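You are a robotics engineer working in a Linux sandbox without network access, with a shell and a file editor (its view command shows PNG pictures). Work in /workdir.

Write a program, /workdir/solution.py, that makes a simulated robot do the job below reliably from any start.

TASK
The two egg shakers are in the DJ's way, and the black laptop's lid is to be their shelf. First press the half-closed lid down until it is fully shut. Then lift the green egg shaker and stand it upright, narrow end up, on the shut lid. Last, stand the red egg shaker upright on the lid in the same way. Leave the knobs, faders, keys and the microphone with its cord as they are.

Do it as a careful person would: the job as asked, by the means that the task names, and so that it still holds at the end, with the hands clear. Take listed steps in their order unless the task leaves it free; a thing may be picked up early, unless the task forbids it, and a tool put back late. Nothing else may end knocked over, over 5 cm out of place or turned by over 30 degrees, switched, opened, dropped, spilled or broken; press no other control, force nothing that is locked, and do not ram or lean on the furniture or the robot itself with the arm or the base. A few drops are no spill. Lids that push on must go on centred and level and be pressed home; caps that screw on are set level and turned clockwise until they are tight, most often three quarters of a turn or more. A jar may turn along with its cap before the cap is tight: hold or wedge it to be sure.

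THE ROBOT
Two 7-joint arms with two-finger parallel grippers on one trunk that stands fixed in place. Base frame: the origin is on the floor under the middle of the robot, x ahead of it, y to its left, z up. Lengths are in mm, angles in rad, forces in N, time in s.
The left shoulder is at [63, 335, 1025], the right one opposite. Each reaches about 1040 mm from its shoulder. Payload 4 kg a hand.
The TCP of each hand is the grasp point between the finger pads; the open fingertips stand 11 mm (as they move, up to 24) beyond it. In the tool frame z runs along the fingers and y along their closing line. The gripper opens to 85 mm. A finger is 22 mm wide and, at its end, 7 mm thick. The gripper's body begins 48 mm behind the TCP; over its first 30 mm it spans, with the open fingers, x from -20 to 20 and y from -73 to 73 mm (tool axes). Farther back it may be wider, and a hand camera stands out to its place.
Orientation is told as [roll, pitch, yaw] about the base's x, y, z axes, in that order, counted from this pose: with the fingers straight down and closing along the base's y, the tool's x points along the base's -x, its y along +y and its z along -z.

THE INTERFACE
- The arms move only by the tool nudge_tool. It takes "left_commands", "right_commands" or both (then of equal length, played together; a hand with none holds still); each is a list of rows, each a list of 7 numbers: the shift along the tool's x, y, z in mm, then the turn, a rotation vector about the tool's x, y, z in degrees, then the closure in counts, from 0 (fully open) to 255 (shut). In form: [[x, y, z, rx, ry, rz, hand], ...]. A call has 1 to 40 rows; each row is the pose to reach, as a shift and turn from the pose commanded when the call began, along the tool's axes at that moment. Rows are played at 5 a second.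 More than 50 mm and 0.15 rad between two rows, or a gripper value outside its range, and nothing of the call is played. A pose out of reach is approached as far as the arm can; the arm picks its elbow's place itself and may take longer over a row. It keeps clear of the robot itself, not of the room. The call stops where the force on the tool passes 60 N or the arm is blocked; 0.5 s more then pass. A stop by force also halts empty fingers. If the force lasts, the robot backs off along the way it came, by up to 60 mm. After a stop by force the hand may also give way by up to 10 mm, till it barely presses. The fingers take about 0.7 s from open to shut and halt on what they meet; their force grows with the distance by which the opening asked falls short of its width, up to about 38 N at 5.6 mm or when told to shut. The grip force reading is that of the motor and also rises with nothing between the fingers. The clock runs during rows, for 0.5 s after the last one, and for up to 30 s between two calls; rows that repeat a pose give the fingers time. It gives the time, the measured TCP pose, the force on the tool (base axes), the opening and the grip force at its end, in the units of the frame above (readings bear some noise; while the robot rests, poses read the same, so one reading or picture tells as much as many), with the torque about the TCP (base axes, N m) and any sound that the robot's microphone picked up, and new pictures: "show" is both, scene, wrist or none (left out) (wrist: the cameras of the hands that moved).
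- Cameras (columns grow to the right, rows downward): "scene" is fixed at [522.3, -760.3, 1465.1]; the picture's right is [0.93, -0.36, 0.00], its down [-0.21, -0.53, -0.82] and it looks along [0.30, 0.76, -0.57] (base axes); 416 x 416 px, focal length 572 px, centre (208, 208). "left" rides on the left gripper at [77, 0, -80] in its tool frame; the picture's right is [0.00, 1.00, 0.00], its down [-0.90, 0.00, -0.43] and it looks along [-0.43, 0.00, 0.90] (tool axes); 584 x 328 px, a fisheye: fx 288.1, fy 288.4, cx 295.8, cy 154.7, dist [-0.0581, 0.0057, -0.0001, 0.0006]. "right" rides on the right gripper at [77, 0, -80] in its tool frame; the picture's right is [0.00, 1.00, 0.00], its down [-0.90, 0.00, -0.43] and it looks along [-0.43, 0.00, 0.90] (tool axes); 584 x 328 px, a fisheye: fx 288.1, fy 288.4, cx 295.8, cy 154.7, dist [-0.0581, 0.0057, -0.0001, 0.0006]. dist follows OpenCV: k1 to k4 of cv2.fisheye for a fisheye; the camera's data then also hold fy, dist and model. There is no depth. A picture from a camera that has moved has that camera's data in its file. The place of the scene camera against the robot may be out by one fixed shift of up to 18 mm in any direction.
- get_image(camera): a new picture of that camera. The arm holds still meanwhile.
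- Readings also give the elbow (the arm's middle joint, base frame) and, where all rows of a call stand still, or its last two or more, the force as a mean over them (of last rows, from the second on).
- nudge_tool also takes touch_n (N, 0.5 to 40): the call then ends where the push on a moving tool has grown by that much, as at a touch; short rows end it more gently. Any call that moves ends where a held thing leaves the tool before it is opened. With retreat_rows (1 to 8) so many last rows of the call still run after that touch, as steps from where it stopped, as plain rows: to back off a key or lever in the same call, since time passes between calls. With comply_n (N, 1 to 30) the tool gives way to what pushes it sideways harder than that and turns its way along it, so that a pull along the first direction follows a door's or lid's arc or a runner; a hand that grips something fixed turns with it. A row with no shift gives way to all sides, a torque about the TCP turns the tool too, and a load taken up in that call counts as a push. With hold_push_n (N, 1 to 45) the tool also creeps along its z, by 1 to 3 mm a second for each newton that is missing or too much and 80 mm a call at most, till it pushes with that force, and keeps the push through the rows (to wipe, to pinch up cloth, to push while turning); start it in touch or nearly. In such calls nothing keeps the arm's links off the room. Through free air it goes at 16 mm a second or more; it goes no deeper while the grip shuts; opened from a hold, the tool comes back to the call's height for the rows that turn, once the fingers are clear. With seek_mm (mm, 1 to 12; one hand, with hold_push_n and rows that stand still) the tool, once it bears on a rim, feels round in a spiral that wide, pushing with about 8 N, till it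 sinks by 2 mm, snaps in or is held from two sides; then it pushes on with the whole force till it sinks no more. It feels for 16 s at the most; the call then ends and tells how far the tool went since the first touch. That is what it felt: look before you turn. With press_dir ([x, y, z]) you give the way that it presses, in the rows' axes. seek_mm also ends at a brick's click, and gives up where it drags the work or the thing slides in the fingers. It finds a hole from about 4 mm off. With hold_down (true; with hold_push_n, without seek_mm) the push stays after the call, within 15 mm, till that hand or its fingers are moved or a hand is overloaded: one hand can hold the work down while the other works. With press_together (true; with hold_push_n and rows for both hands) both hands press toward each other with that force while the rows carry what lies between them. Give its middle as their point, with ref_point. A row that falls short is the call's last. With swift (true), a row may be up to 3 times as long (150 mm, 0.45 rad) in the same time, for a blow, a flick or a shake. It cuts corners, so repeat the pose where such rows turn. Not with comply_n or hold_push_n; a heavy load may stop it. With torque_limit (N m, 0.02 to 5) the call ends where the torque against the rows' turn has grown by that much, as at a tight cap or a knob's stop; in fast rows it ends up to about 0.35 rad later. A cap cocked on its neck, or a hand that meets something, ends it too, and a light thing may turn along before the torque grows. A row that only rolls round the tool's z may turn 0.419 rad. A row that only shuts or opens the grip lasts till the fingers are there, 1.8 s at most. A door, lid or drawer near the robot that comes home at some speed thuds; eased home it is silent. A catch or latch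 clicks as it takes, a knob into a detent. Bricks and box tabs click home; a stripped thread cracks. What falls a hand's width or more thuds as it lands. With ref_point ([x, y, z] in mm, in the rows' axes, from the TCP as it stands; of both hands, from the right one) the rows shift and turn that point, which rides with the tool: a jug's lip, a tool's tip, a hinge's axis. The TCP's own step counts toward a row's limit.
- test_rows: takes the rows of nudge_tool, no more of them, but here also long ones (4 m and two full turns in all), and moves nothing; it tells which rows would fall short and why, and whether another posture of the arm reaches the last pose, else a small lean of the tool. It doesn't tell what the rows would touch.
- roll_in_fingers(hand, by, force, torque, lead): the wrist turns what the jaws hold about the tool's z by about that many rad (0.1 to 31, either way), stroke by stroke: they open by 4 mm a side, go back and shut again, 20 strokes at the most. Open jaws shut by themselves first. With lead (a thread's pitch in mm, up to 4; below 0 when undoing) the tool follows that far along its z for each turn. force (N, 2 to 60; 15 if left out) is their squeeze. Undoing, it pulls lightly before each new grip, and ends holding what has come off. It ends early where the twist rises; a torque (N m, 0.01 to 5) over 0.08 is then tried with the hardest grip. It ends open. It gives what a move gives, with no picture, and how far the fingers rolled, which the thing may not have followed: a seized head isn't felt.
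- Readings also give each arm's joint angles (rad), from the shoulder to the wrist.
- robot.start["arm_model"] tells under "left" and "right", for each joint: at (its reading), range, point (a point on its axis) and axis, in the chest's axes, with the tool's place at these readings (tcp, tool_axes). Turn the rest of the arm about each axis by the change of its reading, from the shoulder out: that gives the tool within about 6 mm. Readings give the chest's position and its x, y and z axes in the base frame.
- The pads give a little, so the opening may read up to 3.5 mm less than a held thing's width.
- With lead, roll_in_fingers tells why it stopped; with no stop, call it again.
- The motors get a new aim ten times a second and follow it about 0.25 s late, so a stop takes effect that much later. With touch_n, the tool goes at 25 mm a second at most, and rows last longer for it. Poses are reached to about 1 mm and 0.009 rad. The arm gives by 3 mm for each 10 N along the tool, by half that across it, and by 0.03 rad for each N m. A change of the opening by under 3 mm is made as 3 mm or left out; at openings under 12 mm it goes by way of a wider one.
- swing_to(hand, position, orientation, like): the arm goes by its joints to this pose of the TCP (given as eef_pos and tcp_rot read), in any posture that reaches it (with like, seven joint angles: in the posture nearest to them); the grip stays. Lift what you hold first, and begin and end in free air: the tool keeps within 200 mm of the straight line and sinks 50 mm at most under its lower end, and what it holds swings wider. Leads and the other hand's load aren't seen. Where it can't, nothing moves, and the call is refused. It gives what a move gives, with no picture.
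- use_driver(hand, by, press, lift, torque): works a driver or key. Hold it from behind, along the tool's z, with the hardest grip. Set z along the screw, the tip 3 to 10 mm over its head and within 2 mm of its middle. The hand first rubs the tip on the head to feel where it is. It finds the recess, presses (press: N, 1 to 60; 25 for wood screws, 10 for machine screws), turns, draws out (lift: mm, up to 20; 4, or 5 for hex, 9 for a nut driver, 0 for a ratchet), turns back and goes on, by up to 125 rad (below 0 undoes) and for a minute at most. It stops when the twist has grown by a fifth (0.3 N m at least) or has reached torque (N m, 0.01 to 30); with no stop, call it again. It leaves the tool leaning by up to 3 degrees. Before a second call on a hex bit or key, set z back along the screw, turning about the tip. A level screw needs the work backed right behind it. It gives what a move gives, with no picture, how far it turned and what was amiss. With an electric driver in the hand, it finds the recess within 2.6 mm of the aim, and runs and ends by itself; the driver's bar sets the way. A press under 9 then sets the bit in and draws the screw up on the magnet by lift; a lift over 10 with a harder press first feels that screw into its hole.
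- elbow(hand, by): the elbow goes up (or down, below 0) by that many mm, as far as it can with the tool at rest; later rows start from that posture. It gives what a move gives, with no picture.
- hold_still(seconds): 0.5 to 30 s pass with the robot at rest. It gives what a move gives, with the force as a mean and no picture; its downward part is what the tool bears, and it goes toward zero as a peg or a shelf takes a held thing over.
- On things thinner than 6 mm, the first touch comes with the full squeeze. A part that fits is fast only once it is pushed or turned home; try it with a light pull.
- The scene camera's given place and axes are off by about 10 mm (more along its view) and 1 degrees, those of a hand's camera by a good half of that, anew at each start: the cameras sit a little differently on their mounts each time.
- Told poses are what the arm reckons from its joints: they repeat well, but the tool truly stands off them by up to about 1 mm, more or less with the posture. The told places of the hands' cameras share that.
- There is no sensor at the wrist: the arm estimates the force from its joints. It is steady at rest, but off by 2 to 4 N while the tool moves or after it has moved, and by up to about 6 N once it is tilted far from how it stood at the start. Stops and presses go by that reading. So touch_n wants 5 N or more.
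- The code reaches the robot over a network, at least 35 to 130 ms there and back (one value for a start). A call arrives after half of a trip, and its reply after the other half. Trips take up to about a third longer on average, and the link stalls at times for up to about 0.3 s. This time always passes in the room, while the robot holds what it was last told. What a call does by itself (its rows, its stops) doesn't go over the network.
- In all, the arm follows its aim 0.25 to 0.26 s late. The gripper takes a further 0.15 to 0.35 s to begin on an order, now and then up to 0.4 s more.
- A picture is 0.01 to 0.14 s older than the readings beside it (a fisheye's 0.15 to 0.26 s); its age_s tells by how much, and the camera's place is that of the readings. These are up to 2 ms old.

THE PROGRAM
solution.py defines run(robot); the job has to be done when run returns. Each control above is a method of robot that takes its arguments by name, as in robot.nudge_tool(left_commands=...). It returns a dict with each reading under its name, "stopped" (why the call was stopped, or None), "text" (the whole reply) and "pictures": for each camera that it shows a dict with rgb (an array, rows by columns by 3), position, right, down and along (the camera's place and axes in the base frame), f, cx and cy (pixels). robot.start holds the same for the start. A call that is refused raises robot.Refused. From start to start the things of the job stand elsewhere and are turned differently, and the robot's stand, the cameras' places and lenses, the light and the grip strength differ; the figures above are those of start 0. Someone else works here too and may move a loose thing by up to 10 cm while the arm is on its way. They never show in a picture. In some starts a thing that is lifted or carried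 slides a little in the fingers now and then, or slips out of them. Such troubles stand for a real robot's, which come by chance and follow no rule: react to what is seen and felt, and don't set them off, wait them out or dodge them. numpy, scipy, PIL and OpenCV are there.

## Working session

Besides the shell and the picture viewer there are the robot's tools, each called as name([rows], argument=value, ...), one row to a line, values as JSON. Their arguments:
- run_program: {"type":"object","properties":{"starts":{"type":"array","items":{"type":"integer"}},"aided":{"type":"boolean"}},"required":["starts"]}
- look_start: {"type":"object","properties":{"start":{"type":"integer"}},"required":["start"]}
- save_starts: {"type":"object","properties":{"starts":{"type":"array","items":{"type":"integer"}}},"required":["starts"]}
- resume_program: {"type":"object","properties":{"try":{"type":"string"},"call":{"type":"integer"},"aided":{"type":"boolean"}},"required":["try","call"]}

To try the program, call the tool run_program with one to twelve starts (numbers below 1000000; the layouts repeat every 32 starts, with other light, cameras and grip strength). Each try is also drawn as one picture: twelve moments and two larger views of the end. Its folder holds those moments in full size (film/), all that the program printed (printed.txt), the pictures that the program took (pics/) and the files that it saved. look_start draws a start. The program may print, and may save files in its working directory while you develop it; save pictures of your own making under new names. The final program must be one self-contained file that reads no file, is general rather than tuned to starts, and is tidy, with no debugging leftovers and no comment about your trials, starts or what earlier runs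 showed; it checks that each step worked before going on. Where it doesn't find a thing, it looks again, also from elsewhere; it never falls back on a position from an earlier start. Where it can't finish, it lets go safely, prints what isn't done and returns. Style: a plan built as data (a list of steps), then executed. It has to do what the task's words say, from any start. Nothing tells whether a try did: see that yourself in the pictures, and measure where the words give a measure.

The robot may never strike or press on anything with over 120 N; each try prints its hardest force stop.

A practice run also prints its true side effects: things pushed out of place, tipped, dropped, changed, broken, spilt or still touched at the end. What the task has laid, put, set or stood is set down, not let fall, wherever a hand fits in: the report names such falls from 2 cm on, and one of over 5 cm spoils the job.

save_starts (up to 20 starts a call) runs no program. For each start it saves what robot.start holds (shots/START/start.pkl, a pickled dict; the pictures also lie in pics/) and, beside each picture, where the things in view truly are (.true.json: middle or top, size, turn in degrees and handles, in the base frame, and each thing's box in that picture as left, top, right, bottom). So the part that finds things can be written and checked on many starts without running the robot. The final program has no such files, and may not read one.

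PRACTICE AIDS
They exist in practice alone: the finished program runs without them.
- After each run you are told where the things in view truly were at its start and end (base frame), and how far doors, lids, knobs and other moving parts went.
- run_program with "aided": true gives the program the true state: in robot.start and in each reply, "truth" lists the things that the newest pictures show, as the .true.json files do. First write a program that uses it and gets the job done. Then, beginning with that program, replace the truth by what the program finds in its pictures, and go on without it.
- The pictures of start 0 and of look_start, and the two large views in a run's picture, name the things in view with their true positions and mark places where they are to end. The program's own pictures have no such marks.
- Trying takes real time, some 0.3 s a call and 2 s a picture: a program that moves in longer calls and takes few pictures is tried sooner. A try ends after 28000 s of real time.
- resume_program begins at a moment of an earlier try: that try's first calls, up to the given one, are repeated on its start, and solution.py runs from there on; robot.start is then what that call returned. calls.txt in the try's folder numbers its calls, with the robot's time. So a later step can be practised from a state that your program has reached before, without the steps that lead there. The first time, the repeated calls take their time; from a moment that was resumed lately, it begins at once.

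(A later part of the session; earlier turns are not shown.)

run_program(starts=[1001,2002,3003,4004,5005,6006,7007,8008,9009,10010])

```text
start 1001: the program ran to its end; ended at 98 s after 62 calls; force stops 0; side effects: none; picture: runs/020_start1001/film.png
truly, at the start (base frame, mm): laptop lid middle [913.0, -52.0, 885.0], turned to 30.0 degrees (shut 0.0, open 116.0); egg shaker middle [671.0, -156.0, 879.0], turned 62.0 degrees; laptop middle [902.0, -62.0, 810.0], turned -45.0 degrees; egg shaker middle [800.0, -313.0, 879.0], turned -136.0 degrees; microphone yoke middle [404.0, 12.0, 1234.0], turned to 0.0 degrees (shut -60.0, open 60.0); broadcast microphone middle [372.0, -11.0, 1203.0], turned to -0.0 degrees (shut -40.0, open 30.0); microphone boom arm middle [486.0, 159.0, 1334.0], turned to -0.0 degrees (shut -22.0, open 25.0); mixer monitor fader middle [645.0, 84.0, 873.0], slid to -0.0 (shut 0.0, open 60.0); controller left play key middle [538.0, -207.0, 837.0], slid to -0.0 (shut 0.0, open 2.0); mixer echo return fader middle [661.0, 68.0, 873.0], slid to -0.0 (shut 0.0, open 60.0); mixer channel five fader middle [639.0, 170.0, 880.0], slid to 57.0 (shut 0.0, open 60.0); mixer channel six fader middle [659.0, 149.0, 880.0], slid to 57.0 (shut 0.0, open 60.0); mixer channel four fader middle [619.0, 190.0, 880.0], slid to 57.0 (shut 0.0, open 60.0); controller left cue key middle [558.0, -225.0, 837.0], slid to -0.0 (shut 0.0, open 2.0); mixer channel three fader middle [599.0, 210.0, 880.0], slid to 57.0 (shut 0.0, open 60.0); controller left pad one middle [560.0, -184.0, 837.0], slid to -0.0 (shut 0.0, open 2.0)
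truly, at the end (base frame, mm): laptop lid middle [901.0, -64.0, 826.0], turned to -0.0 degrees (shut 0.0, open 116.0); egg shaker middle [808.0, -44.0, 857.0], turned 66.0 degrees; laptop middle [902.0, -62.0, 810.0], turned -45.0 degrees; egg shaker middle [894.0, -129.0, 857.0], turned -111.0 degrees; microphone yoke middle [404.0, 12.0, 1234.0], turned to 0.0 degrees (shut -60.0, open 60.0); broadcast microphone middle [372.0, -11.0, 1203.0], turned to -0.0 degrees (shut -40.0, open 30.0); microphone boom arm middle [486.0, 159.0, 1334.0], turned to -0.0 degrees (shut -22.0, open 25.0); controller left gain knob middle [741.0, -172.0, 846.0], turned to 135.0 degrees (shut 0.0, open 270.0); controller left treble knob middle [723.0, -189.0, 846.0], turned to 135.0 degrees (shut 0.0, open 270.0); controller browse knob middle [767.0, -200.0, 845.0], turned to 0.0 degrees (shut 0.0, open 270.0); controller left bass knob middle [706.0, -207.0, 846.0], turned to 135.0 degrees (shut 0.0, open 270.0); controller master knob middle [746.0, -221.0, 846.0], turned to 135.0 degrees (shut 0.0, open 270.0); controller right gain knob middle [795.0, -225.0, 846.0], turned to 135.0 degrees (shut 0.0, open 270.0); controller left filter knob middle [688.0, -225.0, 846.0], turned to 135.0 degrees (shut 0.0, open 270.0); controller right treble knob middle [778.0, -243.0, 846.0], turned to 135.0 degrees (shut 0.0, open 270.0); left jog wheel middle [649.0, -151.0, 844.0], turned to 0.3 degrees (shut 0.0, open 360.0)
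truly, parts that move: laptop lid turns from 0 (shut) to 116 (open) degrees: 30 at the start, -0 to 30 on the way, -0 at the end; microphone yoke turns from -60 (shut) to 60 (open) degrees: 0 at the start, 0 to 0 on the way, 0 at the end; broadcast microphone turns from -40 (shut) to 30 (open) degrees: -0 at the start, -0 to -0 on the way, -0 at the end; microphone boom arm turns from -22 (shut) to 25 (open) degrees: -0 at the start, -0 to -0 on the way, -0 at the end; mixer monitor fader slides from 0 (shut) to 60 (open) mm: -0 at the start, -0 to -0 on the way, -0 at the end; controller left play key slides from 0 (shut) to 2 (open) mm: -0 at the start, -0 to -0 on the way, -0 at the end; mixer echo return fader slides from 0 (shut) to 60 (open) mm: -0 at the start, -0 to -0 on the way, -0 at the end; mixer channel five fader slides from 0 (shut) to 60 (open) mm: 57 at the start, 57 to 57 on the way, 57 at the end
Done: find the egg shakers and the controller.
Done: press the laptop's lid shut.
Done: stand the green egg shaker on the lid.
Done: stand the red egg shaker on the lid.
Done: check the shelf with the hand clear.

start 2002: the program ran to its end; ended at 85 s after 41 calls; force stops 0; side effects: mic cord was pushed out of place; boom mic was changed; picture: runs/020_start2002/film.png
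truly, at the start (base frame, mm): laptop lid middle [1013.0, -59.0, 883.0], turned to 28.8 degrees (shut 0.0, open 116.0); egg shaker middle [643.0, -206.0, 879.0], turned 15.0 degrees; laptop middle [1002.0, -67.0, 810.0], turned -52.0 degrees; egg shaker middle [796.0, -373.0, 879.0], turned -124.0 degrees; broadcast microphone middle [372.0, -81.0, 1203.0], turned to -0.0 degrees (shut -40.0, open 30.0); microphone yoke middle [404.0, -58.0, 1234.0], turned to 0.0 degrees (shut -60.0, open 60.0); mixer channel one fader middle [558.0, 179.0, 880.0], slid to 57.0 (shut 0.0, open 60.0); mixer channel two fader middle [577.0, 157.0, 879.0], slid to 54.0 (shut 0.0, open 60.0); mixer channel one pan knob middle [587.0, 208.0, 886.0], turned to 135.0 degrees (shut 0.0, open 270.0); mixer channel three fader middle [599.0, 139.0, 880.0], slid to 57.0 (shut 0.0, open 60.0); mixer channel two pan knob middle [607.0, 187.0, 886.0], turned to 135.0 degrees (shut 0.0, open 270.0); mixer channel one echo knob middle [603.0, 224.0, 889.0], turned to 0.0 degrees (shut 0.0, open 270.0); mixer channel four fader middle [619.0, 119.0, 880.0], slid to 57.0 (shut 0.0, open 60.0); mixer channel three pan knob middle [627.0, 167.0, 886.0], turned to 135.0 degrees (shut 0.0, open 270.0); mixer channel two echo knob middle [623.0, 203.0, 889.0], turned to 0.0 degrees (shut 0.0, open 270.0); controller left play key middle [538.0, -277.0, 837.0], slid to -0.0 (shut 0.0, open 2.0)
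truly, at the end (base frame, mm): laptop lid middle [1001.0, -68.0, 826.0], turned to -0.0 degrees (shut 0.0, open 116.0); egg shaker middle [829.0, -84.0, 828.0], turned 22.0 degrees; laptop middle [1002.0, -67.0, 810.0], turned -52.0 degrees; egg shaker middle [796.0, -373.0, 879.0], turned -124.0 degrees; mixer main fader middle [692.0, -34.0, 873.0], slid to -0.0 (shut 0.0, open 60.0); mixer echo return fader middle [661.0, -3.0, 873.0], slid to -0.0 (shut 0.0, open 60.0); drumstick middle [722.0, -136.0, 807.0], turned 134.0 degrees; drumstick middle [723.0, -157.0, 807.0], turned 134.0 degrees; controller left gain knob middle [741.0, -242.0, 846.0], turned to 135.0 degrees (shut 0.0, open 270.0); mixer monitor fader middle [645.0, 13.0, 873.0], slid to -0.0 (shut 0.0, open 60.0); microphone yoke middle [368.0, -21.0, 1234.0], turned to 27.0 degrees (shut -60.0, open 60.0); left jog wheel middle [649.0, -222.0, 844.0], turned to 0.0 degrees (shut 0.0, open 360.0); controller left treble knob middle [723.0, -260.0, 846.0], turned to 135.0 degrees (shut 0.0, open 270.0); controller cord middle [800.0, -204.0, 807.0]; broadcast microphone middle [347.0, -49.0, 1180.0], turned to -40.0 degrees (shut -40.0, open 30.0); controller browse knob middle [767.0, -270.0, 845.0], turned to 0.0 degrees (shut 0.0, open 270.0)
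truly, parts that move: laptop lid turns from 0 (shut) to 116 (open) degrees: 28.8 at the start, -0 to 28.8 on the way, -0 at the end; broadcast microphone turns from -40 (shut) to 30 (open) degrees: -0 at the start, -40 to -0 on the way, -40 at the end; microphone yoke turns from -60 (shut) to 60 (open) degrees: 0 at the start, 0 to 27.9 on the way, 27 at the end; mixer channel one fader slides from 0 (shut) to 60 (open) mm: 57 at the start, 57 to 57 on the way, 57 at the end; mixer channel two fader slides from 0 (shut) to 60 (open) mm: 54 at the start, 54 to 54 on the way, 54 at the end; mixer channel one pan knob turns from 0 (shut) to 270 (open) degrees: 135 at the start, 135 to 135 on the way, 135 at the end; mixer channel three fader slides from 0 (shut) to 60 (open) mm: 57 at the start, 57 to 57 on the way, 57 at the end; mixer channel two pan knob turns from 0 (shut) to 270 (open) degrees: 135 at the start, 135 to 135 on the way, 135 at the end
Done: find the egg shakers and the controller.
Done: press the laptop's lid shut.
Stopped: the egg shaker met something on its way (stopped in row 14 (right hand): the arm was blocked (forearm on something outside); the commanded pose is now the measured one).
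Not done: stand the green egg shaker on the lid; stand the red egg shaker on the lid; check the shelf with the hand clear.

start 3003: the program ran to its end; ended at 127 s after 88 calls; force stops 0; side effects: none; picture: runs/020_start3003/film.png
truly, at the start (base frame, mm): laptop lid middle [983.0, -52.0, 885.0], turned to 30.0 degrees (shut 0.0, open 116.0); egg shaker middle [709.0, -175.0, 879.0], turned -112.0 degrees; laptop middle [973.0, -62.0, 810.0], turned -45.0 degrees; egg shaker middle [868.0, -296.0, 879.0], turned 138.0 degrees; broadcast microphone middle [443.0, -11.0, 1203.0], turned to -0.0 degrees (shut -40.0, open 30.0); microphone yoke middle [475.0, 12.0, 1234.0], turned to 0.0 degrees (shut -60.0, open 60.0); microphone boom arm middle [557.0, 159.0, 1334.0], turned to -0.0 degrees (shut -22.0, open 25.0); controller left play key middle [609.0, -207.0, 837.0], slid to -0.0 (shut 0.0, open 2.0); controller left cue key middle [628.0, -225.0, 837.0], slid to -0.0 (shut 0.0, open 2.0); jog wheel cover middle [526.0, -95.0, 800.0], turned -153.0 degrees; controller left pad one middle [631.0, -184.0, 837.0], slid to -0.0 (shut 0.0, open 2.0); controller left pad two middle [646.0, -200.0, 837.0], slid to -0.0 (shut 0.0, open 2.0); controller left sync key middle [648.0, -244.0, 837.0], slid to -0.0 (shut 0.0, open 2.0); controller left pad three middle [662.0, -215.0, 837.0], slid to -0.0 (shut 0.0, open 2.0); controller left pad four middle [678.0, -231.0, 837.0], slid to -0.0 (shut 0.0, open 2.0); controller left tempo slider middle [691.0, -248.0, 843.0], slid to 20.0 (shut 0.0, open 40.0)
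truly, at the end (base frame, mm): laptop lid middle [972.0, -64.0, 826.0], turned to -0.0 degrees (shut 0.0, open 116.0); egg shaker middle [877.0, -51.0, 857.0], turned -106.0 degrees; laptop middle [973.0, -62.0, 810.0], turned -45.0 degrees; egg shaker middle [965.0, -134.0, 857.0], turned 164.0 degrees; broadcast microphone middle [443.0, -11.0, 1203.0], turned to -0.0 degrees (shut -40.0, open 30.0); microphone yoke middle [475.0, 12.0, 1234.0], turned to 0.0 degrees (shut -60.0, open 60.0); controller left gain knob middle [812.0, -172.0, 846.0], turned to 135.0 degrees (shut 0.0, open 270.0); controller left treble knob middle [794.0, -189.0, 846.0], turned to 135.0 degrees (shut 0.0, open 270.0); controller browse knob middle [837.0, -200.0, 845.0], turned to 0.0 degrees (shut 0.0, open 270.0); controller left bass knob middle [777.0, -207.0, 846.0], turned to 135.0 degrees (shut 0.0, open 270.0); controller master knob middle [816.0, -221.0, 846.0], turned to 135.0 degrees (shut 0.0, open 270.0); controller right gain knob middle [866.0, -225.0, 846.0], turned to 135.0 degrees (shut 0.0, open 270.0); controller left filter knob middle [759.0, -225.0, 846.0], turned to 135.0 degrees (shut 0.0, open 270.0); controller right treble knob middle [848.0, -243.0, 846.0], turned to 135.0 degrees (shut 0.0, open 270.0); left jog wheel middle [720.0, -151.0, 844.0], turned to -0.9 degrees (shut 0.0, open 360.0); controller load key middle [800.0, -238.0, 837.0], slid to -0.0 (shut 0.0, open 2.0)
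truly, parts that move: laptop lid turns from 0 (shut) to 116 (open) degrees: 30 at the start, -0 to 30 on the way, -0 at the end; broadcast microphone turns from -40 (shut) to 30 (open) degrees: -0 at the start, -0 to -0 on the way, -0 at the end; microphone yoke turns from -60 (shut) to 60 (open) degrees: 0 at the start, 0 to 0 on the way, 0 at the end; microphone boom arm turns from -22 (shut) to 25 (open) degrees: -0 at the start, -0 to -0 on the way, -0 at the end; controller left play key slides from 0 (shut) to 2 (open) mm: -0 at the start, -0 to -0 on the way, -0 at the end; controller left cue key slides from 0 (shut) to 2 (open) mm: -0 at the start, -0 to -0 on the way, -0 at the end; controller left pad one slides from 0 (shut) to 2 (open) mm: -0 at the start, -0 to -0 on the way, -0 at the end; controller left pad two slides from 0 (shut) to 2 (open) mm: -0 at the start, -0 to -0 on the way, -0 at the end
Done: find the egg shakers and the controller.
Done: press the laptop's lid shut.
Done: stand the green egg shaker on the lid.
Done: stand the red egg shaker on the lid.
Done: check the shelf with the hand clear.

start 4004: the program ran to its end; ended at 104 s after 63 calls; force stops 0; side effects: none; picture: runs/020_start4004/film.png
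truly, at the start (base frame, mm): laptop lid middle [948.0, -87.0, 885.0], turned to 30.0 degrees (shut 0.0, open 116.0); egg shaker middle [687.0, -170.0, 879.0], turned -16.0 degrees; laptop middle [938.0, -97.0, 810.0], turned -45.0 degrees; egg shaker middle [855.0, -329.0, 879.0], turned 59.0 degrees; broadcast microphone middle [407.0, -46.0, 1203.0], turned to -0.0 degrees (shut -40.0, open 30.0); microphone yoke middle [439.0, -23.0, 1234.0], turned to 0.0 degrees (shut -60.0, open 60.0); controller left play key middle [574.0, -242.0, 837.0], slid to -0.0 (shut 0.0, open 2.0); controller left cue key middle [593.0, -261.0, 837.0], slid to -0.0 (shut 0.0, open 2.0); controller left pad one middle [595.0, -220.0, 837.0], slid to -0.0 (shut 0.0, open 2.0); jog wheel cover middle [491.0, -130.0, 800.0], turned -153.0 degrees; controller left pad two middle [611.0, -235.0, 837.0], slid to -0.0 (shut 0.0, open 2.0); controller left sync key middle [612.0, -280.0, 837.0], slid to -0.0 (shut 0.0, open 2.0); controller left pad three middle [627.0, -251.0, 837.0], slid to -0.0 (shut 0.0, open 2.0); controller left pad four middle [643.0, -266.0, 837.0], slid to -0.0 (shut 0.0, open 2.0); jog wheel cover middle [487.0, -15.0, 800.0], turned 110.0 degrees; mixer channel one fader middle [594.0, 215.0, 880.0], slid to 57.0 (shut 0.0, open 60.0)
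truly, at the end (base frame, mm): laptop lid middle [936.0, -99.0, 826.0], turned to -0.0 degrees (shut 0.0, open 116.0); egg shaker middle [844.0, -82.0, 857.0], turned -10.0 degrees; laptop middle [938.0, -97.0, 810.0], turned -45.0 degrees; egg shaker middle [931.0, -166.0, 857.0], turned 84.0 degrees; broadcast microphone middle [407.0, -46.0, 1203.0], turned to -0.0 degrees (shut -40.0, open 30.0); microphone yoke middle [439.0, -23.0, 1234.0], turned to 0.0 degrees (shut -60.0, open 60.0); controller left gain knob middle [776.0, -207.0, 846.0], turned to 135.0 degrees (shut 0.0, open 270.0); controller left treble knob middle [759.0, -225.0, 846.0], turned to 135.0 degrees (shut 0.0, open 270.0); controller browse knob middle [802.0, -235.0, 845.0], turned to 0.0 degrees (shut 0.0, open 270.0); controller left bass knob middle [741.0, -242.0, 846.0], turned to 135.0 degrees (shut 0.0, open 270.0); controller master knob middle [781.0, -256.0, 846.0], turned to 135.0 degrees (shut 0.0, open 270.0); controller right gain knob middle [831.0, -260.0, 846.0], turned to 135.0 degrees (shut 0.0, open 270.0); left jog wheel middle [684.0, -186.0, 844.0], turned to -0.1 degrees (shut 0.0, open 360.0); controller left filter knob middle [724.0, -260.0, 846.0], turned to 135.0 degrees (shut 0.0, open 270.0); controller right treble knob middle [813.0, -278.0, 846.0], turned to 135.0 degrees (shut 0.0, open 270.0); controller load key middle [764.0, -273.0, 837.0], slid to -0.0 (shut 0.0, open 2.0)
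truly, parts that move: laptop lid turns from 0 (shut) to 116 (open) degrees: 30 at the start, -0 to 30 on the way, -0 at the end; broadcast microphone turns from -40 (shut) to 30 (open) degrees: -0 at the start, -0 to -0 on the way, -0 at the end; microphone yoke turns from -60 (shut) to 60 (open) degrees: 0 at the start, 0 to 0 on the way, 0 at the end; controller left play key slides from 0 (shut) to 2 (open) mm: -0 at the start, -0 to -0 on the way, -0 at the end; controller left cue key slides from 0 (shut) to 2 (open) mm: -0 at the start, -0 to -0 on the way, -0 at the end; controller left pad one slides from 0 (shut) to 2 (open) mm: -0 at the start, -0 to -0 on the way, -0 at the end; controller left pad two slides from 0 (shut) to 2 (open) mm: -0 at the start, -0 to -0 on the way, -0 at the end; controller left sync key slides from 0 (shut) to 2 (open) mm: -0 at the start, -0 to -0 on the way, -0 at the end
Done: find the egg shakers and the controller.
Done: press the laptop's lid shut.
Done: stand the green egg shaker on the lid.
Done: stand the red egg shaker on the lid.
Done: check the shelf with the hand clear.

start 5005: the program ran to its end; ended at 108 s after 63 calls; force stops 0; side effects: none; picture: runs/020_start5005/film.png
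truly, at the start (base frame, mm): laptop lid middle [976.0, -23.0, 884.0], turned to 29.3 degrees (shut 0.0, open 116.0); egg shaker middle [636.0, -145.0, 879.0], turned -77.0 degrees; laptop middle [966.0, -33.0, 810.0], turned -46.0 degrees; egg shaker middle [817.0, -317.0, 879.0], turned -135.0 degrees; microphone yoke middle [404.0, 12.0, 1234.0], turned to 0.0 degrees (shut -60.0, open 60.0); microphone boom arm middle [486.0, 159.0, 1334.0], turned to -0.0 degrees (shut -22.0, open 25.0); broadcast microphone middle [372.0, -11.0, 1203.0], turned to -0.0 degrees (shut -40.0, open 30.0); mixer channel three fader middle [599.0, 210.0, 880.0], slid to 57.0 (shut 0.0, open 60.0); mixer channel four fader middle [619.0, 190.0, 880.0], slid to 57.0 (shut 0.0, open 60.0); mixer channel two fader middle [577.0, 228.0, 879.0], slid to 54.0 (shut 0.0, open 60.0); mixer channel five fader middle [639.0, 170.0, 880.0], slid to 57.0 (shut 0.0, open 60.0); mixer channel one fader middle [558.0, 250.0, 880.0], slid to 57.0 (shut 0.0, open 60.0); mixer channel six fader middle [659.0, 149.0, 880.0], slid to 57.0 (shut 0.0, open 60.0); mixer channel three pan knob middle [627.0, 238.0, 886.0], turned to 135.0 degrees (shut 0.0, open 270.0); mixer channel four pan knob middle [647.0, 218.0, 886.0], turned to 135.0 degrees (shut 0.0, open 270.0); mixer channel two pan knob middle [607.0, 258.0, 886.0], turned to 135.0 degrees (shut 0.0, open 270.0)
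truly, at the end (base frame, mm): laptop lid middle [964.0, -34.0, 826.0], turned to -0.0 degrees (shut 0.0, open 116.0); egg shaker middle [864.0, -15.0, 857.0], turned -84.0 degrees; laptop middle [966.0, -33.0, 810.0], turned -46.0 degrees; egg shaker middle [952.0, -101.0, 857.0], turned -122.0 degrees; microphone yoke middle [404.0, 12.0, 1234.0], turned to 0.0 degrees (shut -60.0, open 60.0); microphone boom arm middle [486.0, 159.0, 1334.0], turned to -0.0 degrees (shut -22.0, open 25.0); controller left gain knob middle [741.0, -172.0, 846.0], turned to 135.0 degrees (shut 0.0, open 270.0); broadcast microphone middle [372.0, -11.0, 1203.0], turned to -0.0 degrees (shut -40.0, open 30.0); controller browse knob middle [767.0, -200.0, 845.0], turned to 0.0 degrees (shut 0.0, open 270.0); controller right gain knob middle [795.0, -225.0, 846.0], turned to 135.0 degrees (shut 0.0, open 270.0); controller left treble knob middle [723.0, -189.0, 846.0], turned to 135.0 degrees (shut 0.0, open 270.0); controller master knob middle [746.0, -221.0, 846.0], turned to 135.0 degrees (shut 0.0, open 270.0); controller right treble knob middle [778.0, -243.0, 846.0], turned to 135.0 degrees (shut 0.0, open 270.0); controller cord middle [795.0, -138.0, 806.0]; controller left bass knob middle [706.0, -207.0, 846.0], turned to 135.0 degrees (shut 0.0, open 270.0); drumstick middle [723.0, -86.0, 807.0], turned 134.0 degrees
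truly, parts that move: laptop lid turns from 0 (shut) to 116 (open) degrees: 29.3 at the start, -0 to 29.3 on the way, -0 at the end; microphone yoke turns from -60 (shut) to 60 (open) degrees: 0 at the start, 0 to 0 on the way, 0 at the end; microphone boom arm turns from -22 (shut) to 25 (open) degrees: -0 at the start, -0 to -0 on the way, -0 at the end; broadcast microphone turns from -40 (shut) to 30 (open) degrees: -0 at the start, -0 to -0 on the way, -0 at the end; mixer channel three fader slides from 0 (shut) to 60 (open) mm: 57 at the start, 57 to 57 on the way, 57 at the end; mixer channel four fader slides from 0 (shut) to 60 (open) mm: 57 at the start, 57 to 57 on the way, 57 at the end; mixer channel two fader slides from 0 (shut) to 60 (open) mm: 54 at the start, 54 to 54 on the way, 54 at the end; mixer channel five fader slides from 0 (shut) to 60 (open) mm: 57 at the start, 57 to 57 on the way, 57 at the end
Done: find the egg shakers and the controller.
Done: press the laptop's lid shut.
Done: stand the green egg shaker on the lid.
Done: stand the red egg shaker on the lid.
Done: check the shelf with the hand clear.

start 6006: the program ran to its end; ended at 105 s after 63 calls; force stops 0; side effects: none; picture: runs/020_start6006/film.png
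truly, at the start (base frame, mm): laptop lid middle [994.0, -46.0, 884.0], turned to 29.3 degrees (shut 0.0, open 116.0); egg shaker middle [649.0, -151.0, 879.0], turned -135.0 degrees; laptop middle [983.0, -54.0, 810.0], turned -56.0 degrees; egg shaker middle [832.0, -317.0, 879.0], turned 118.0 degrees; mixer channel four fader middle [619.0, 190.0, 880.0], slid to 57.0 (shut 0.0, open 60.0); mixer channel three fader middle [599.0, 210.0, 880.0], slid to 57.0 (shut 0.0, open 60.0); mixer channel five fader middle [639.0, 170.0, 880.0], slid to 57.0 (shut 0.0, open 60.0); mixer channel two fader middle [577.0, 228.0, 879.0], slid to 54.0 (shut 0.0, open 60.0); mixer monitor fader middle [645.0, 84.0, 873.0], slid to -0.0 (shut 0.0, open 60.0); mixer channel six fader middle [659.0, 149.0, 880.0], slid to 57.0 (shut 0.0, open 60.0); mixer channel one fader middle [558.0, 250.0, 880.0], slid to 57.0 (shut 0.0, open 60.0); mixer channel four pan knob middle [647.0, 218.0, 886.0], turned to 135.0 degrees (shut 0.0, open 270.0); mixer channel three pan knob middle [627.0, 238.0, 886.0], turned to 135.0 degrees (shut 0.0, open 270.0); mixer echo return fader middle [661.0, 68.0, 873.0], slid to -0.0 (shut 0.0, open 60.0); mixer channel five pan knob middle [667.0, 198.0, 886.0], turned to 135.0 degrees (shut 0.0, open 270.0); mixer channel two pan knob middle [607.0, 258.0, 886.0], turned to 135.0 degrees (shut 0.0, open 270.0)
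truly, at the end (base frame, mm): laptop lid middle [981.0, -55.0, 826.0], turned to -0.0 degrees (shut 0.0, open 116.0); egg shaker middle [892.0, -17.0, 857.0], turned -131.0 degrees; laptop middle [983.0, -54.0, 810.0], turned -56.0 degrees; egg shaker middle [959.0, -118.0, 857.0], turned 132.0 degrees; controller left gain knob middle [741.0, -172.0, 846.0], turned to 135.0 degrees (shut 0.0, open 270.0); controller browse knob middle [767.0, -200.0, 845.0], turned to 0.0 degrees (shut 0.0, open 270.0); controller right gain knob middle [795.0, -225.0, 846.0], turned to 135.0 degrees (shut 0.0, open 270.0); controller left treble knob middle [723.0, -189.0, 846.0], turned to 135.0 degrees (shut 0.0, open 270.0); controller master knob middle [746.0, -221.0, 846.0], turned to 135.0 degrees (shut 0.0, open 270.0); controller right treble knob middle [778.0, -243.0, 846.0], turned to 135.0 degrees (shut 0.0, open 270.0); controller cord middle [787.0, -152.0, 807.0]; controller left bass knob middle [706.0, -207.0, 846.0], turned to 135.0 degrees (shut 0.0, open 270.0); controller right bass knob middle [760.0, -260.0, 846.0], turned to 135.0 degrees (shut 0.0, open 270.0); drumstick middle [723.0, -86.0, 807.0], turned 134.0 degrees; controller load key middle [729.0, -238.0, 837.0], slid to -0.0 (shut 0.0, open 2.0); drumstick middle [722.0, -65.0, 807.0], turned 134.0 degrees
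truly, parts that move: laptop lid turns from 0 (shut) to 116 (open) degrees: 29.3 at the start, -0 to 29.3 on the way, -0 at the end; mixer channel four fader slides from 0 (shut) to 60 (open) mm: 57 at the start, 57 to 57 on the way, 57 at the end; mixer channel three fader slides from 0 (shut) to 60 (open) mm: 57 at the start, 57 to 57 on the way, 57 at the end; mixer channel five fader slides from 0 (shut) to 60 (open) mm: 57 at the start, 57 to 57 on the way, 57 at the end; mixer channel two fader slides from 0 (shut) to 60 (open) mm: 54 at the start, 54 to 54 on the way, 54 at the end; mixer monitor fader slides from 0 (shut) to 60 (open) mm: -0 at the start, -0 to -0 on the way, -0 at the end; mixer channel six fader slides from 0 (shut) to 60 (open) mm: 57 at the start, 57 to 57 on the way, 57 at the end; mixer channel one fader slides from 0 (shut) to 60 (open) mm: 57 at the start, 57 to 57 on the way, 57 at the end
Done: find the egg shakers and the controller.
Done: press the laptop's lid shut.
Done: stand the green egg shaker on the lid.
Done: stand the red egg shaker on the lid.
Done: check the shelf with the hand clear.

start 7007: the program ran to its end; ended at 99 s after 62 calls; force stops 0; side effects: none; picture: runs/020_start7007/film.png
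truly, at the start (base frame, mm): laptop lid middle [913.0, -122.0, 885.0], turned to 30.0 degrees (shut 0.0, open 116.0); egg shaker middle [653.0, -249.0, 879.0], turned 127.0 degrees; laptop middle [902.0, -133.0, 810.0], turned -45.0 degrees; egg shaker middle [795.0, -397.0, 879.0], turned -137.0 degrees; microphone yoke middle [404.0, -58.0, 1234.0], turned to 0.0 degrees (shut -60.0, open 60.0); broadcast microphone middle [372.0, -81.0, 1203.0], turned to -0.0 degrees (shut -40.0, open 30.0); microphone boom arm middle [486.0, 89.0, 1334.0], turned to -0.0 degrees (shut -22.0, open 25.0); mixer channel one fader middle [558.0, 180.0, 880.0], slid to 57.0 (shut 0.0, open 60.0); mixer channel two fader middle [576.0, 157.0, 879.0], slid to 54.0 (shut 0.0, open 60.0); mixer channel three fader middle [599.0, 139.0, 880.0], slid to 57.0 (shut 0.0, open 60.0); mixer channel one pan knob middle [586.0, 208.0, 886.0], turned to 135.0 degrees (shut 0.0, open 270.0); controller left play key middle [538.0, -277.0, 837.0], slid to -0.0 (shut 0.0, open 2.0); mixer channel four fader middle [619.0, 119.0, 880.0], slid to 57.0 (shut 0.0, open 60.0); mixer channel two pan knob middle [607.0, 187.0, 886.0], turned to 135.0 degrees (shut 0.0, open 270.0); jog wheel cover middle [452.0, -51.0, 800.0], turned 110.0 degrees; controller left cue key middle [558.0, -296.0, 837.0], slid to -0.0 (shut 0.0, open 2.0)
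truly, at the end (base frame, mm): laptop lid middle [901.0, -134.0, 826.0], turned to -0.0 degrees (shut 0.0, open 116.0); egg shaker middle [809.0, -123.0, 857.0], turned 137.0 degrees; laptop middle [902.0, -133.0, 810.0], turned -45.0 degrees; egg shaker middle [899.0, -205.0, 857.0], turned -127.0 degrees; microphone yoke middle [404.0, -58.0, 1234.0], turned to 0.0 degrees (shut -60.0, open 60.0); broadcast microphone middle [372.0, -81.0, 1203.0], turned to -0.0 degrees (shut -40.0, open 30.0); controller left gain knob middle [741.0, -242.0, 846.0], turned to 135.0 degrees (shut 0.0, open 270.0); controller left treble knob middle [724.0, -260.0, 846.0], turned to 135.0 degrees (shut 0.0, open 270.0); controller browse knob middle [767.0, -270.0, 845.0], turned to 0.0 degrees (shut 0.0, open 270.0); controller left bass knob middle [706.0, -278.0, 846.0], turned to 135.0 degrees (shut 0.0, open 270.0); controller master knob middle [746.0, -292.0, 846.0], turned to 135.0 degrees (shut 0.0, open 270.0); controller right gain knob middle [795.0, -295.0, 846.0], turned to 135.0 degrees (shut 0.0, open 270.0); left jog wheel middle [649.0, -222.0, 844.0], turned to 0.1 degrees (shut 0.0, open 360.0); controller left filter knob middle [688.0, -296.0, 846.0], turned to 135.0 degrees (shut 0.0, open 270.0); controller right treble knob middle [778.0, -313.0, 846.0], turned to 135.0 degrees (shut 0.0, open 270.0); controller load key middle [729.0, -309.0, 837.0], slid to -0.0 (shut 0.0, open 2.0)
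truly, parts that move: laptop lid turns from 0 (shut) to 116 (open) degrees: 30 at the start, -0 to 30 on the way, -0 at the end; microphone yoke turns from -60 (shut) to 60 (open) degrees: 0 at the start, 0 to 0 on the way, 0 at the end; broadcast microphone turns from -40 (shut) to 30 (open) degrees: -0 at the start, -0 to -0 on the way, -0 at the end; microphone boom arm turns from -22 (shut) to 25 (open) degrees: -0 at the start, -0 to -0 on the way, -0 at the end; mixer channel one fader slides from 0 (shut) to 60 (open) mm: 57 at the start, 57 to 57 on the way, 57 at the end; mixer channel two fader slides from 0 (shut) to 60 (open) mm: 54 at the start, 54 to 54 on the way, 54 at the end; mixer channel three fader slides from 0 (shut) to 60 (open) mm: 57 at the start, 57 to 57 on the way, 57 at the end; mixer channel one pan knob turns from 0 (shut) to 270 (open) degrees: 135 at the start, 135 to 135 on the way, 135 at the end
Done: find the egg shakers and the controller.
Done: press the laptop's lid shut.
Done: stand the green egg shaker on the lid.
Done: stand the red egg shaker on the lid.
Done: check the shelf with the hand clear.

start 8008: the program ran to its end; ended at 97 s after 62 calls; force stops 0; side effects: none; picture: runs/020_start8008/film.png
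truly, at the start (base frame, mm): laptop lid middle [913.0, -52.0, 885.0], turned to 30.0 degrees (shut 0.0, open 116.0); egg shaker middle [640.0, -146.0, 879.0], turned 130.0 degrees; laptop middle [902.0, -62.0, 810.0], turned -45.0 degrees; egg shaker middle [839.0, -301.0, 879.0], turned -125.0 degrees; microphone yoke middle [404.0, 12.0, 1234.0], turned to 0.0 degrees (shut -60.0, open 60.0); microphone boom arm middle [486.0, 159.0, 1334.0], turned to -0.0 degrees (shut -22.0, open 25.0); broadcast microphone middle [372.0, -11.0, 1203.0], turned to -0.0 degrees (shut -40.0, open 30.0); mixer channel three fader middle [599.0, 210.0, 880.0], slid to 57.0 (shut 0.0, open 60.0); mixer channel four fader middle [619.0, 190.0, 880.0], slid to 57.0 (shut 0.0, open 60.0); mixer channel two fader middle [576.0, 228.0, 879.0], slid to 54.0 (shut 0.0, open 60.0); mixer channel five fader middle [639.0, 170.0, 880.0], slid to 57.0 (shut 0.0, open 60.0); mixer channel one fader middle [558.0, 250.0, 880.0], slid to 57.0 (shut 0.0, open 60.0); mixer channel six fader middle [659.0, 150.0, 880.0], slid to 57.0 (shut 0.0, open 60.0); mixer channel three pan knob middle [627.0, 238.0, 886.0], turned to 135.0 degrees (shut 0.0, open 270.0); mixer monitor fader middle [645.0, 84.0, 873.0], slid to -0.0 (shut 0.0, open 60.0); mixer channel four pan knob middle [647.0, 218.0, 886.0], turned to 135.0 degrees (shut 0.0, open 270.0)
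truly, at the end (base frame, mm): laptop lid middle [901.0, -63.0, 826.0], turned to -0.0 degrees (shut 0.0, open 116.0); egg shaker middle [809.0, -45.0, 857.0], turned 131.0 degrees; laptop middle [902.0, -62.0, 810.0], turned -45.0 degrees; egg shaker middle [894.0, -129.0, 857.0], turned -93.0 degrees; microphone yoke middle [404.0, 12.0, 1234.0], turned to 0.0 degrees (shut -60.0, open 60.0); controller left gain knob middle [741.0, -171.0, 846.0], turned to 135.0 degrees (shut 0.0, open 270.0); controller left treble knob middle [724.0, -189.0, 846.0], turned to 135.0 degrees (shut 0.0, open 270.0); controller browse knob middle [767.0, -199.0, 845.0], turned to 0.0 degrees (shut 0.0, open 270.0); controller left bass knob middle [706.0, -207.0, 846.0], turned to 135.0 degrees (shut 0.0, open 270.0); controller master knob middle [746.0, -221.0, 846.0], turned to 135.0 degrees (shut 0.0, open 270.0); broadcast microphone middle [372.0, -11.0, 1203.0], turned to -0.0 degrees (shut -40.0, open 30.0); controller right gain knob middle [795.0, -225.0, 846.0], turned to 135.0 degrees (shut 0.0, open 270.0); controller left filter knob middle [688.0, -225.0, 846.0], turned to 135.0 degrees (shut 0.0, open 270.0); controller right treble knob middle [778.0, -242.0, 846.0], turned to 135.0 degrees (shut 0.0, open 270.0); left jog wheel middle [649.0, -151.0, 844.0], turned to 0.1 degrees (shut 0.0, open 360.0); controller load key middle [729.0, -238.0, 837.0], slid to -0.0 (shut 0.0, open 2.0)
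truly, parts that move: laptop lid turns from 0 (shut) to 116 (open) degrees: 30 at the start, -0 to 30 on the way, -0 at the end; microphone yoke turns from -60 (shut) to 60 (open) degrees: 0 at the start, 0 to 0 on the way, 0 at the end; microphone boom arm turns from -22 (shut) to 25 (open) degrees: -0 at the start, -0 to -0 on the way, -0 at the end; broadcast microphone turns from -40 (shut) to 30 (open) degrees: -0 at the start, -0 to -0 on the way, -0 at the end; mixer channel three fader slides from 0 (shut) to 60 (open) mm: 57 at the start, 57 to 57 on the way, 57 at the end; mixer channel four fader slides from 0 (shut) to 60 (open) mm: 57 at the start, 57 to 57 on the way, 57 at the end; mixer channel two fader slides from 0 (shut) to 60 (open) mm: 54 at the start, 54 to 54 on the way, 54 at the end; mixer channel five fader slides from 0 (shut) to 60 (open) mm: 57 at the start, 57 to 57 on the way, 57 at the end
Done: find the egg shakers and the controller.
Done: press the laptop's lid shut.
Done: stand the green egg shaker on the lid.
Done: stand the red egg shaker on the lid.
Done: check the shelf with the hand clear.

start 9009: the program ran to its end; ended at 102 s after 62 calls; force stops 0; side effects: none; picture: runs/020_start9009/film.png
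truly, at the start (base frame, mm): laptop lid middle [982.0, -89.0, 881.0], turned to 28.3 degrees (shut 0.0, open 116.0); egg shaker middle [644.0, -127.0, 879.0], turned -41.0 degrees; laptop middle [972.0, -97.0, 809.0], turned -49.0 degrees; egg shaker middle [805.0, -296.0, 879.0], turned -158.0 degrees; microphone yoke middle [404.0, 12.0, 1234.0], turned to 0.0 degrees (shut -60.0, open 60.0); broadcast microphone middle [372.0, -11.0, 1203.0], turned to -0.0 degrees (shut -40.0, open 30.0); mixer channel four fader middle [619.0, 190.0, 880.0], slid to 57.0 (shut 0.0, open 60.0); mixer channel five fader middle [639.0, 170.0, 880.0], slid to 57.0 (shut 0.0, open 60.0); mixer channel three fader middle [599.0, 210.0, 880.0], slid to 57.0 (shut 0.0, open 60.0); mixer monitor fader middle [645.0, 84.0, 873.0], slid to -0.0 (shut 0.0, open 60.0); mixer channel two fader middle [577.0, 228.0, 879.0], slid to 54.0 (shut 0.0, open 60.0); mixer channel six fader middle [659.0, 149.0, 880.0], slid to 57.0 (shut 0.0, open 60.0); mixer echo return fader middle [661.0, 68.0, 873.0], slid to -0.0 (shut 0.0, open 60.0); mixer channel one fader middle [558.0, 250.0, 880.0], slid to 57.0 (shut 0.0, open 60.0); mixer channel four pan knob middle [647.0, 218.0, 886.0], turned to 135.0 degrees (shut 0.0, open 270.0); mixer channel five pan knob middle [667.0, 198.0, 886.0], turned to 135.0 degrees (shut 0.0, open 270.0)
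truly, at the end (base frame, mm): laptop lid middle [971.0, -98.0, 825.0], turned to -0.0 degrees (shut 0.0, open 116.0); egg shaker middle [880.0, -70.0, 857.0], turned -42.0 degrees; laptop middle [972.0, -97.0, 809.0], turned -49.0 degrees; egg shaker middle [957.0, -159.0, 856.0], turned -143.0 degrees; microphone yoke middle [404.0, 12.0, 1234.0], turned to 0.0 degrees (shut -60.0, open 60.0); controller browse knob middle [767.0, -200.0, 845.0], turned to 0.0 degrees (shut 0.0, open 270.0); controller right gain knob middle [795.0, -225.0, 846.0], turned to 135.0 degrees (shut 0.0, open 270.0); broadcast microphone middle [372.0, -11.0, 1203.0], turned to -0.0 degrees (shut -40.0, open 30.0); controller left gain knob middle [741.0, -172.0, 846.0], turned to 135.0 degrees (shut 0.0, open 270.0); controller right treble knob middle [778.0, -243.0, 846.0], turned to 135.0 degrees (shut 0.0, open 270.0); controller master knob middle [746.0, -221.0, 846.0], turned to 135.0 degrees (shut 0.0, open 270.0); controller left treble knob middle [723.0, -189.0, 846.0], turned to 135.0 degrees (shut 0.0, open 270.0); controller right bass knob middle [760.0, -260.0, 846.0], turned to 135.0 degrees (shut 0.0, open 270.0); controller left bass knob middle [706.0, -207.0, 846.0], turned to 135.0 degrees (shut 0.0, open 270.0); controller load key middle [729.0, -238.0, 837.0], slid to -0.0 (shut 0.0, open 2.0); controller cord middle [796.0, -176.0, 808.0]
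truly, parts that move: laptop lid turns from 0 (shut) to 116 (open) degrees: 28.3 at the start, -0 to 28.3 on the way, -0 at the end; microphone yoke turns from -60 (shut) to 60 (open) degrees: 0 at the start, 0 to 0 on the way, 0 at the end; broadcast microphone turns from -40 (shut) to 30 (open) degrees: -0 at the start, -0 to -0 on the way, -0 at the end; mixer channel four fader slides from 0 (shut) to 60 (open) mm: 57 at the start, 57 to 57 on the way, 57 at the end; mixer channel five fader slides from 0 (shut) to 60 (open) mm: 57 at the start, 57 to 57 on the way, 57 at the end; mixer channel three fader slides from 0 (shut) to 60 (open) mm: 57 at the start, 57 to 57 on the way, 57 at the end; mixer monitor fader slides from 0 (shut) to 60 (open) mm: -0 at the start, -0 to -0 on the way, -0 at the end; mixer channel two fader slides from 0 (shut) to 60 (open) mm: 54 at the start, 54 to 54 on the way, 54 at the end
Done: find the egg shakers and the controller.
Done: press the laptop's lid shut.
Done: stand the green egg shaker on the lid.
Done: stand the red egg shaker on the lid.
Done: check the shelf with the hand clear.

start 10010: the program ran to its end; ended at 99 s after 62 calls; force stops 0; side effects: none; picture: runs/020_start10010/film.png
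truly, at the start (base frame, mm): laptop lid middle [913.0, -52.0, 885.0], turned to 30.0 degrees (shut 0.0, open 116.0); egg shaker middle [649.0, -151.0, 879.0], turned -135.0 degrees; laptop middle [902.0, -62.0, 810.0], turned -45.0 degrees; egg shaker middle [819.0, -342.0, 879.0], turned 128.0 degrees; microphone yoke middle [404.0, 12.0, 1234.0], turned to 0.0 degrees (shut -60.0, open 60.0); broadcast microphone middle [372.0, -11.0, 1203.0], turned to -0.0 degrees (shut -40.0, open 30.0); mixer channel three fader middle [599.0, 210.0, 880.0], slid to 57.0 (shut 0.0, open 60.0); mixer channel two fader middle [576.0, 228.0, 879.0], slid to 54.0 (shut 0.0, open 60.0); mixer channel four fader middle [619.0, 190.0, 880.0], slid to 57.0 (shut 0.0, open 60.0); mixer channel five fader middle [639.0, 170.0, 880.0], slid to 57.0 (shut 0.0, open 60.0); mixer channel one fader middle [558.0, 250.0, 880.0], slid to 57.0 (shut 0.0, open 60.0); controller left play key middle [538.0, -206.0, 837.0], slid to -0.0 (shut 0.0, open 2.0); controller left cue key middle [558.0, -225.0, 837.0], slid to -0.0 (shut 0.0, open 2.0); mixer channel three pan knob middle [627.0, 238.0, 886.0], turned to 135.0 degrees (shut 0.0, open 270.0); mixer channel six fader middle [659.0, 150.0, 880.0], slid to 57.0 (shut 0.0, open 60.0); mixer channel four pan knob middle [647.0, 218.0, 886.0], turned to 135.0 degrees (shut 0.0, open 270.0)
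truly, at the end (base frame, mm): laptop lid middle [901.0, -63.0, 826.0], turned to -0.0 degrees (shut 0.0, open 116.0); egg shaker middle [809.0, -52.0, 857.0], turned -131.0 degrees; laptop middle [902.0, -62.0, 810.0], turned -45.0 degrees; egg shaker middle [898.0, -135.0, 857.0], turned 153.0 degrees; controller left gain knob middle [741.0, -171.0, 846.0], turned to 135.0 degrees (shut 0.0, open 270.0); controller left treble knob middle [724.0, -189.0, 846.0], turned to 135.0 degrees (shut 0.0, open 270.0); controller browse knob middle [767.0, -199.0, 845.0], turned to 0.0 degrees (shut 0.0, open 270.0); controller master knob middle [746.0, -221.0, 846.0], turned to 135.0 degrees (shut 0.0, open 270.0); controller left bass knob middle [706.0, -207.0, 846.0], turned to 135.0 degrees (shut 0.0, open 270.0); broadcast microphone middle [372.0, -11.0, 1203.0], turned to -0.0 degrees (shut -40.0, open 30.0); controller right gain knob middle [795.0, -225.0, 846.0], turned to 135.0 degrees (shut 0.0, open 270.0); controller right treble knob middle [778.0, -242.0, 846.0], turned to 135.0 degrees (shut 0.0, open 270.0); controller left filter knob middle [688.0, -225.0, 846.0], turned to 135.0 degrees (shut 0.0, open 270.0); left jog wheel middle [649.0, -151.0, 844.0], turned to -0.1 degrees (shut 0.0, open 360.0); controller load key middle [729.0, -238.0, 837.0], slid to -0.0 (shut 0.0, open 2.0); controller right bass knob middle [760.0, -260.0, 846.0], turned to 135.0 degrees (shut 0.0, open 270.0)
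truly, parts that move: laptop lid turns from 0 (shut) to 116 (open) degrees: 30 at the start, -0 to 30 on the way, -0 at the end; microphone yoke turns from -60 (shut) to 60 (open) degrees: 0 at the start, 0 to 0 on the way, 0 at the end; broadcast microphone turns from -40 (shut) to 30 (open) degrees: -0 at the start, -0 to -0 on the way, -0 at the end; mixer channel three fader slides from 0 (shut) to 60 (open) mm: 57 at the start, 57 to 57 on the way, 57 at the end; mixer channel two fader slides from 0 (shut) to 60 (open) mm: 54 at the start, 54 to 54 on the way, 54 at the end; mixer channel four fader slides from 0 (shut) to 60 (open) mm: 57 at the start, 57 to 57 on the way, 57 at the end; mixer channel five fader slides from 0 (shut) to 60 (open) mm: 57 at the start, 57 to 57 on the way, 57 at the end; mixer channel one fader slides from 0 (shut) to 60 (open) mm: 57 at the start, 57 to 57 on the way, 57 at the end
Done: find the egg shakers and the controller.
Done: press the laptop's lid shut.
Done: stand the green egg shaker on the lid.
Done: stand the red egg shaker on the lid.
Done: check the shelf with the hand clear.
```

View /workdir/runs/020_start2002/film.png

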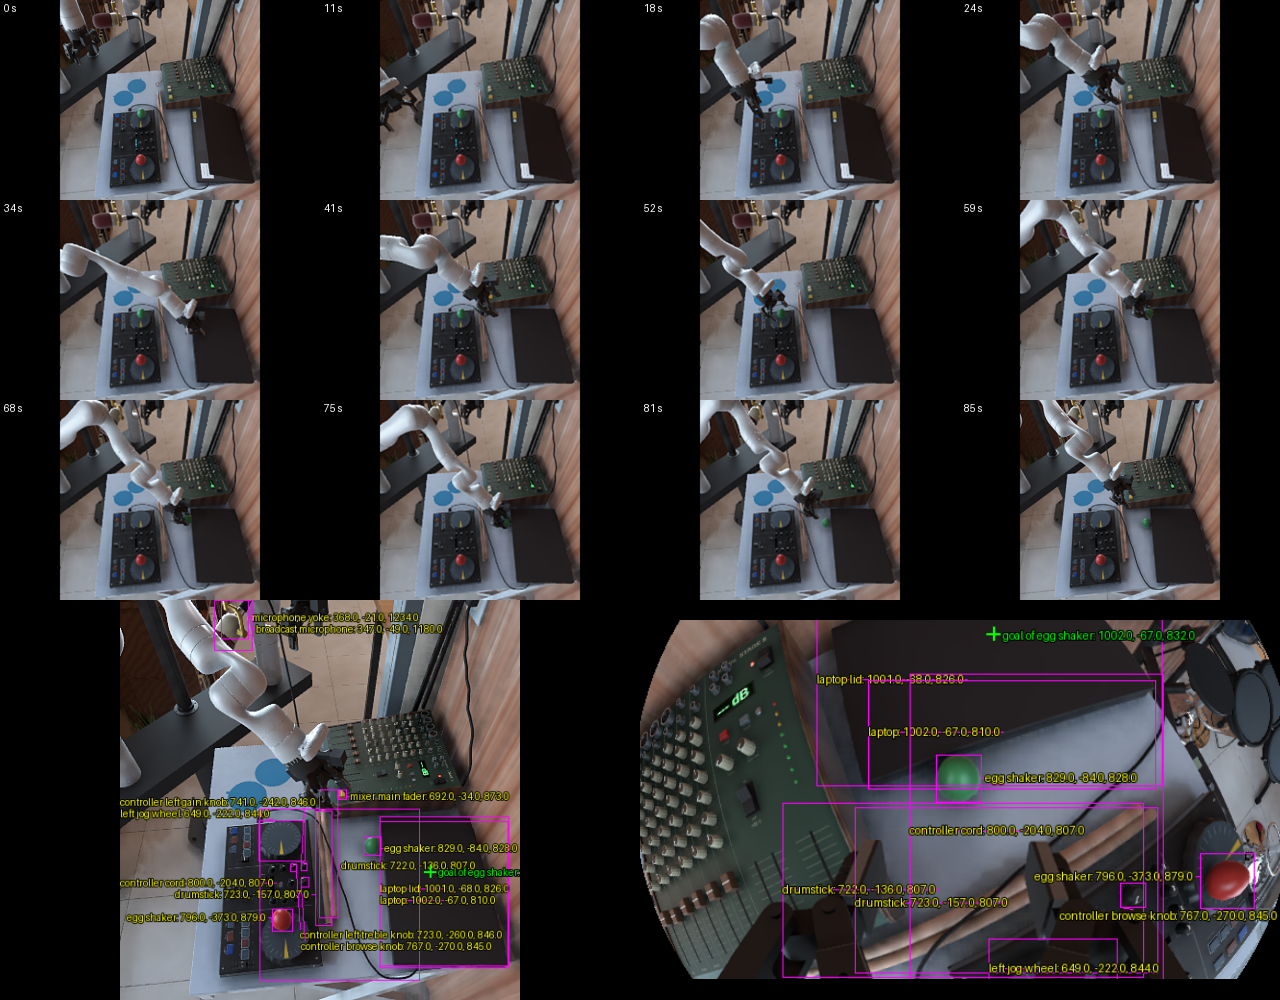

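```bash
cd /workdir; cat runs/020_start2002/calls.txt | tail -22; ls runs/020_start2002 runs/020_start2002/pics; ls -d runs/*start18 runs/*start50; cat dev/w7.py; cat dev/lib.py | head -60; cat runs/020_start3003/printed.txt
```

```text
20 40.7 s get_image
21 42.1 s nudge_tool
22 42.2 s get_image
23 45.7 s nudge_tool
24 45.8 s get_image
25 47.4 s nudge_tool
26 47.5 s get_image
27 48.5 s nudge_tool
28 48.7 s get_image
29 51.7 s nudge_tool
30 51.8 s get_image
31 53.9 s nudge_tool
32 55.2 s nudge_tool
33 58.6 s nudge_tool
34 59.8 s nudge_tool
35 68.4 s nudge_tool
36 72.8 s nudge_tool
37 75.4 s nudge_tool
38 77.1 s nudge_tool
39 78.7 s nudge_tool
40 80.9 s nudge_tool
41 84.9 s nudge_tool
runs/020_start2002:
calls.txt
film
film.png
pics
printed.txt
solution.py

runs/020_start2002/pics:
000_left.json
000_left.png
000_right.json
000_right.png
000_scene.json
000_scene.png
005_right.json
005_right.png
007_right.json
007_right.png
010_right.json
010_right.png
012_right.json
012_right.png
015_right.json
015_right.png
017_right.json
017_right.png
025_right.json
025_right.png
027_right.json
027_right.png
030_right.json
030_right.png
032_right.json
032_right.png
034_right.json
034_right.png
037_right.json
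037_right.png
runs/004_start18
runs/007_start50
exec(open('/workdir/dev/lib.py').read())
import json
class R: pass
def seg(p0,p1,n=12): return np.linspace(p0,p1,n)
def micpts(lap):
    # table frame from the laptop's pose
    Rz=Rotation.from_rotvec([0,0,lap.yaw+np.pi/4]).as_matrix(); o=lap.origin*[1,1,0]
    c=np.array([-530,51,1203.]); ax=np.array([-.4,-.92,0])
    return seg(c-60*ax,c+65*ax)@Rz.T+o
def dist(arm,q,M):
    (tcp,A),P,_=arm.chain(q); fl=tcp-150*A[:,2]
    parts={'upper':(seg(P[1],P[3]),48),'fore':(seg(P[3],P[5]),45),'wrist':(seg(P[5],fl),45),'cam':(np.array([tcp+A@[85,0,-95],tcp+A@[0,55,-60],tcp+A@[0,-55,-60]]),28)}
    return min((np.linalg.norm(p[:,None]-M,axis=-1).min()-r-32,k) for k,(p,r) in parts.items())
if __name__=='__main__':
  for d in sorted(sum([glob.glob('/workdir/runs/'+a+'*') for a in sys.argv[1:]],[])):
    n=int(d.split('start')[1])%32; r=R(); r.start=kin.load(n); arm=Arm(r); T=kin.truth(n)
    lap=[t for t in T if t['name']=='laptop'][0]; lap=Slab(np.r_[lap['centre'][:2],800.],np.radians(lap['yaw'])); M=micpts(lap)
    L=pickle.load(open(d+'/log.pkl','rb')); out=[]; q0=np.array(r.start['right_joint angles'])
    for i,(nm,k,rep) in enumerate(L):
        if nm=='get_image': continue
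        q=np.array(rep['right_joint angles']); x=min(dist(arm,q0+s*(q-q0),M) for s in np.linspace(0.1,1,10)); e=dist(arm,q,M); q0=q
        out.append((round(x[0]),round(e[0]),x[1],'#%d'%(i+1),nm[:2]))
    print(d[14:],' '.join('%d/%d:%s%s%s'%o for o in sorted(out)[:5]))
import sys,glob,pickle,time,re
exec(''.join(open('/workdir/src/'+f).read() for f in ('a_head.py','b_see.py','c_egg.py','d_arm.py','e_plan.py')))
sys.path.insert(0,'/workdir/dev'); import kin
np.set_printoptions(precision=1,suppress=True,linewidth=200)
def hand(r): return (np.array(r['right_eef_pos']),Rotation.from_euler('xyz',r['right_tcp_rot']).as_matrix()@FINGERS_DOWN,r['right_finger_gap'])
def runviews(d):
    """[(call number, View)] with the run's own calibration, and laptop truth"""
    L=pickle.load(open(d+'/log.pkl','rb')); out=[]; last=None
    for i,(n,k,r) in enumerate(L):
        if n=='get_image' and k['camera']=='right': out.append((i+1,View(r['pictures']['right'],hand(last))))
        elif n!='get_image': last=r
    n=int(d.split('start')[1])%32; T=kin.truth(n)
    vs=[v for _,v in out[:4]]; m=calibrate_mount(vs)
    for v in vs: v.remount(m)
    E=sorted([np.array(x['centre']) for x in T if x['name']=='egg shaker'],key=lambda c:-c[1])
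    eggs=[find_egg(vs,c,e,100,UP) for c,e in zip(('green','red'),E)]
    m=refine_mount(vs,m,eggs)
    for _,v in out: v.remount(m)
    lap=[t for t in T if t['name']=='laptop'][0]
    return out,Slab(np.r_[lap['centre'][:2],800.],np.radians(lap['yaw'])),L
def bright(v): return (255*(v.rgb/255)**.6).astype(np.uint8)
def dots(v,pts,im,c=(255,255,0)):
    for p in v.project(pts).reshape(-1,2): cv2.circle(im,tuple(int(round(x)) for x in p),1,c,-1)
Done: find the egg shakers and the controller.
Done: press the laptop's lid shut.
Done: stand the green egg shaker on the lid.
Done: stand the red egg shaker on the lid.
Done: check the shelf with the hand clear.
```

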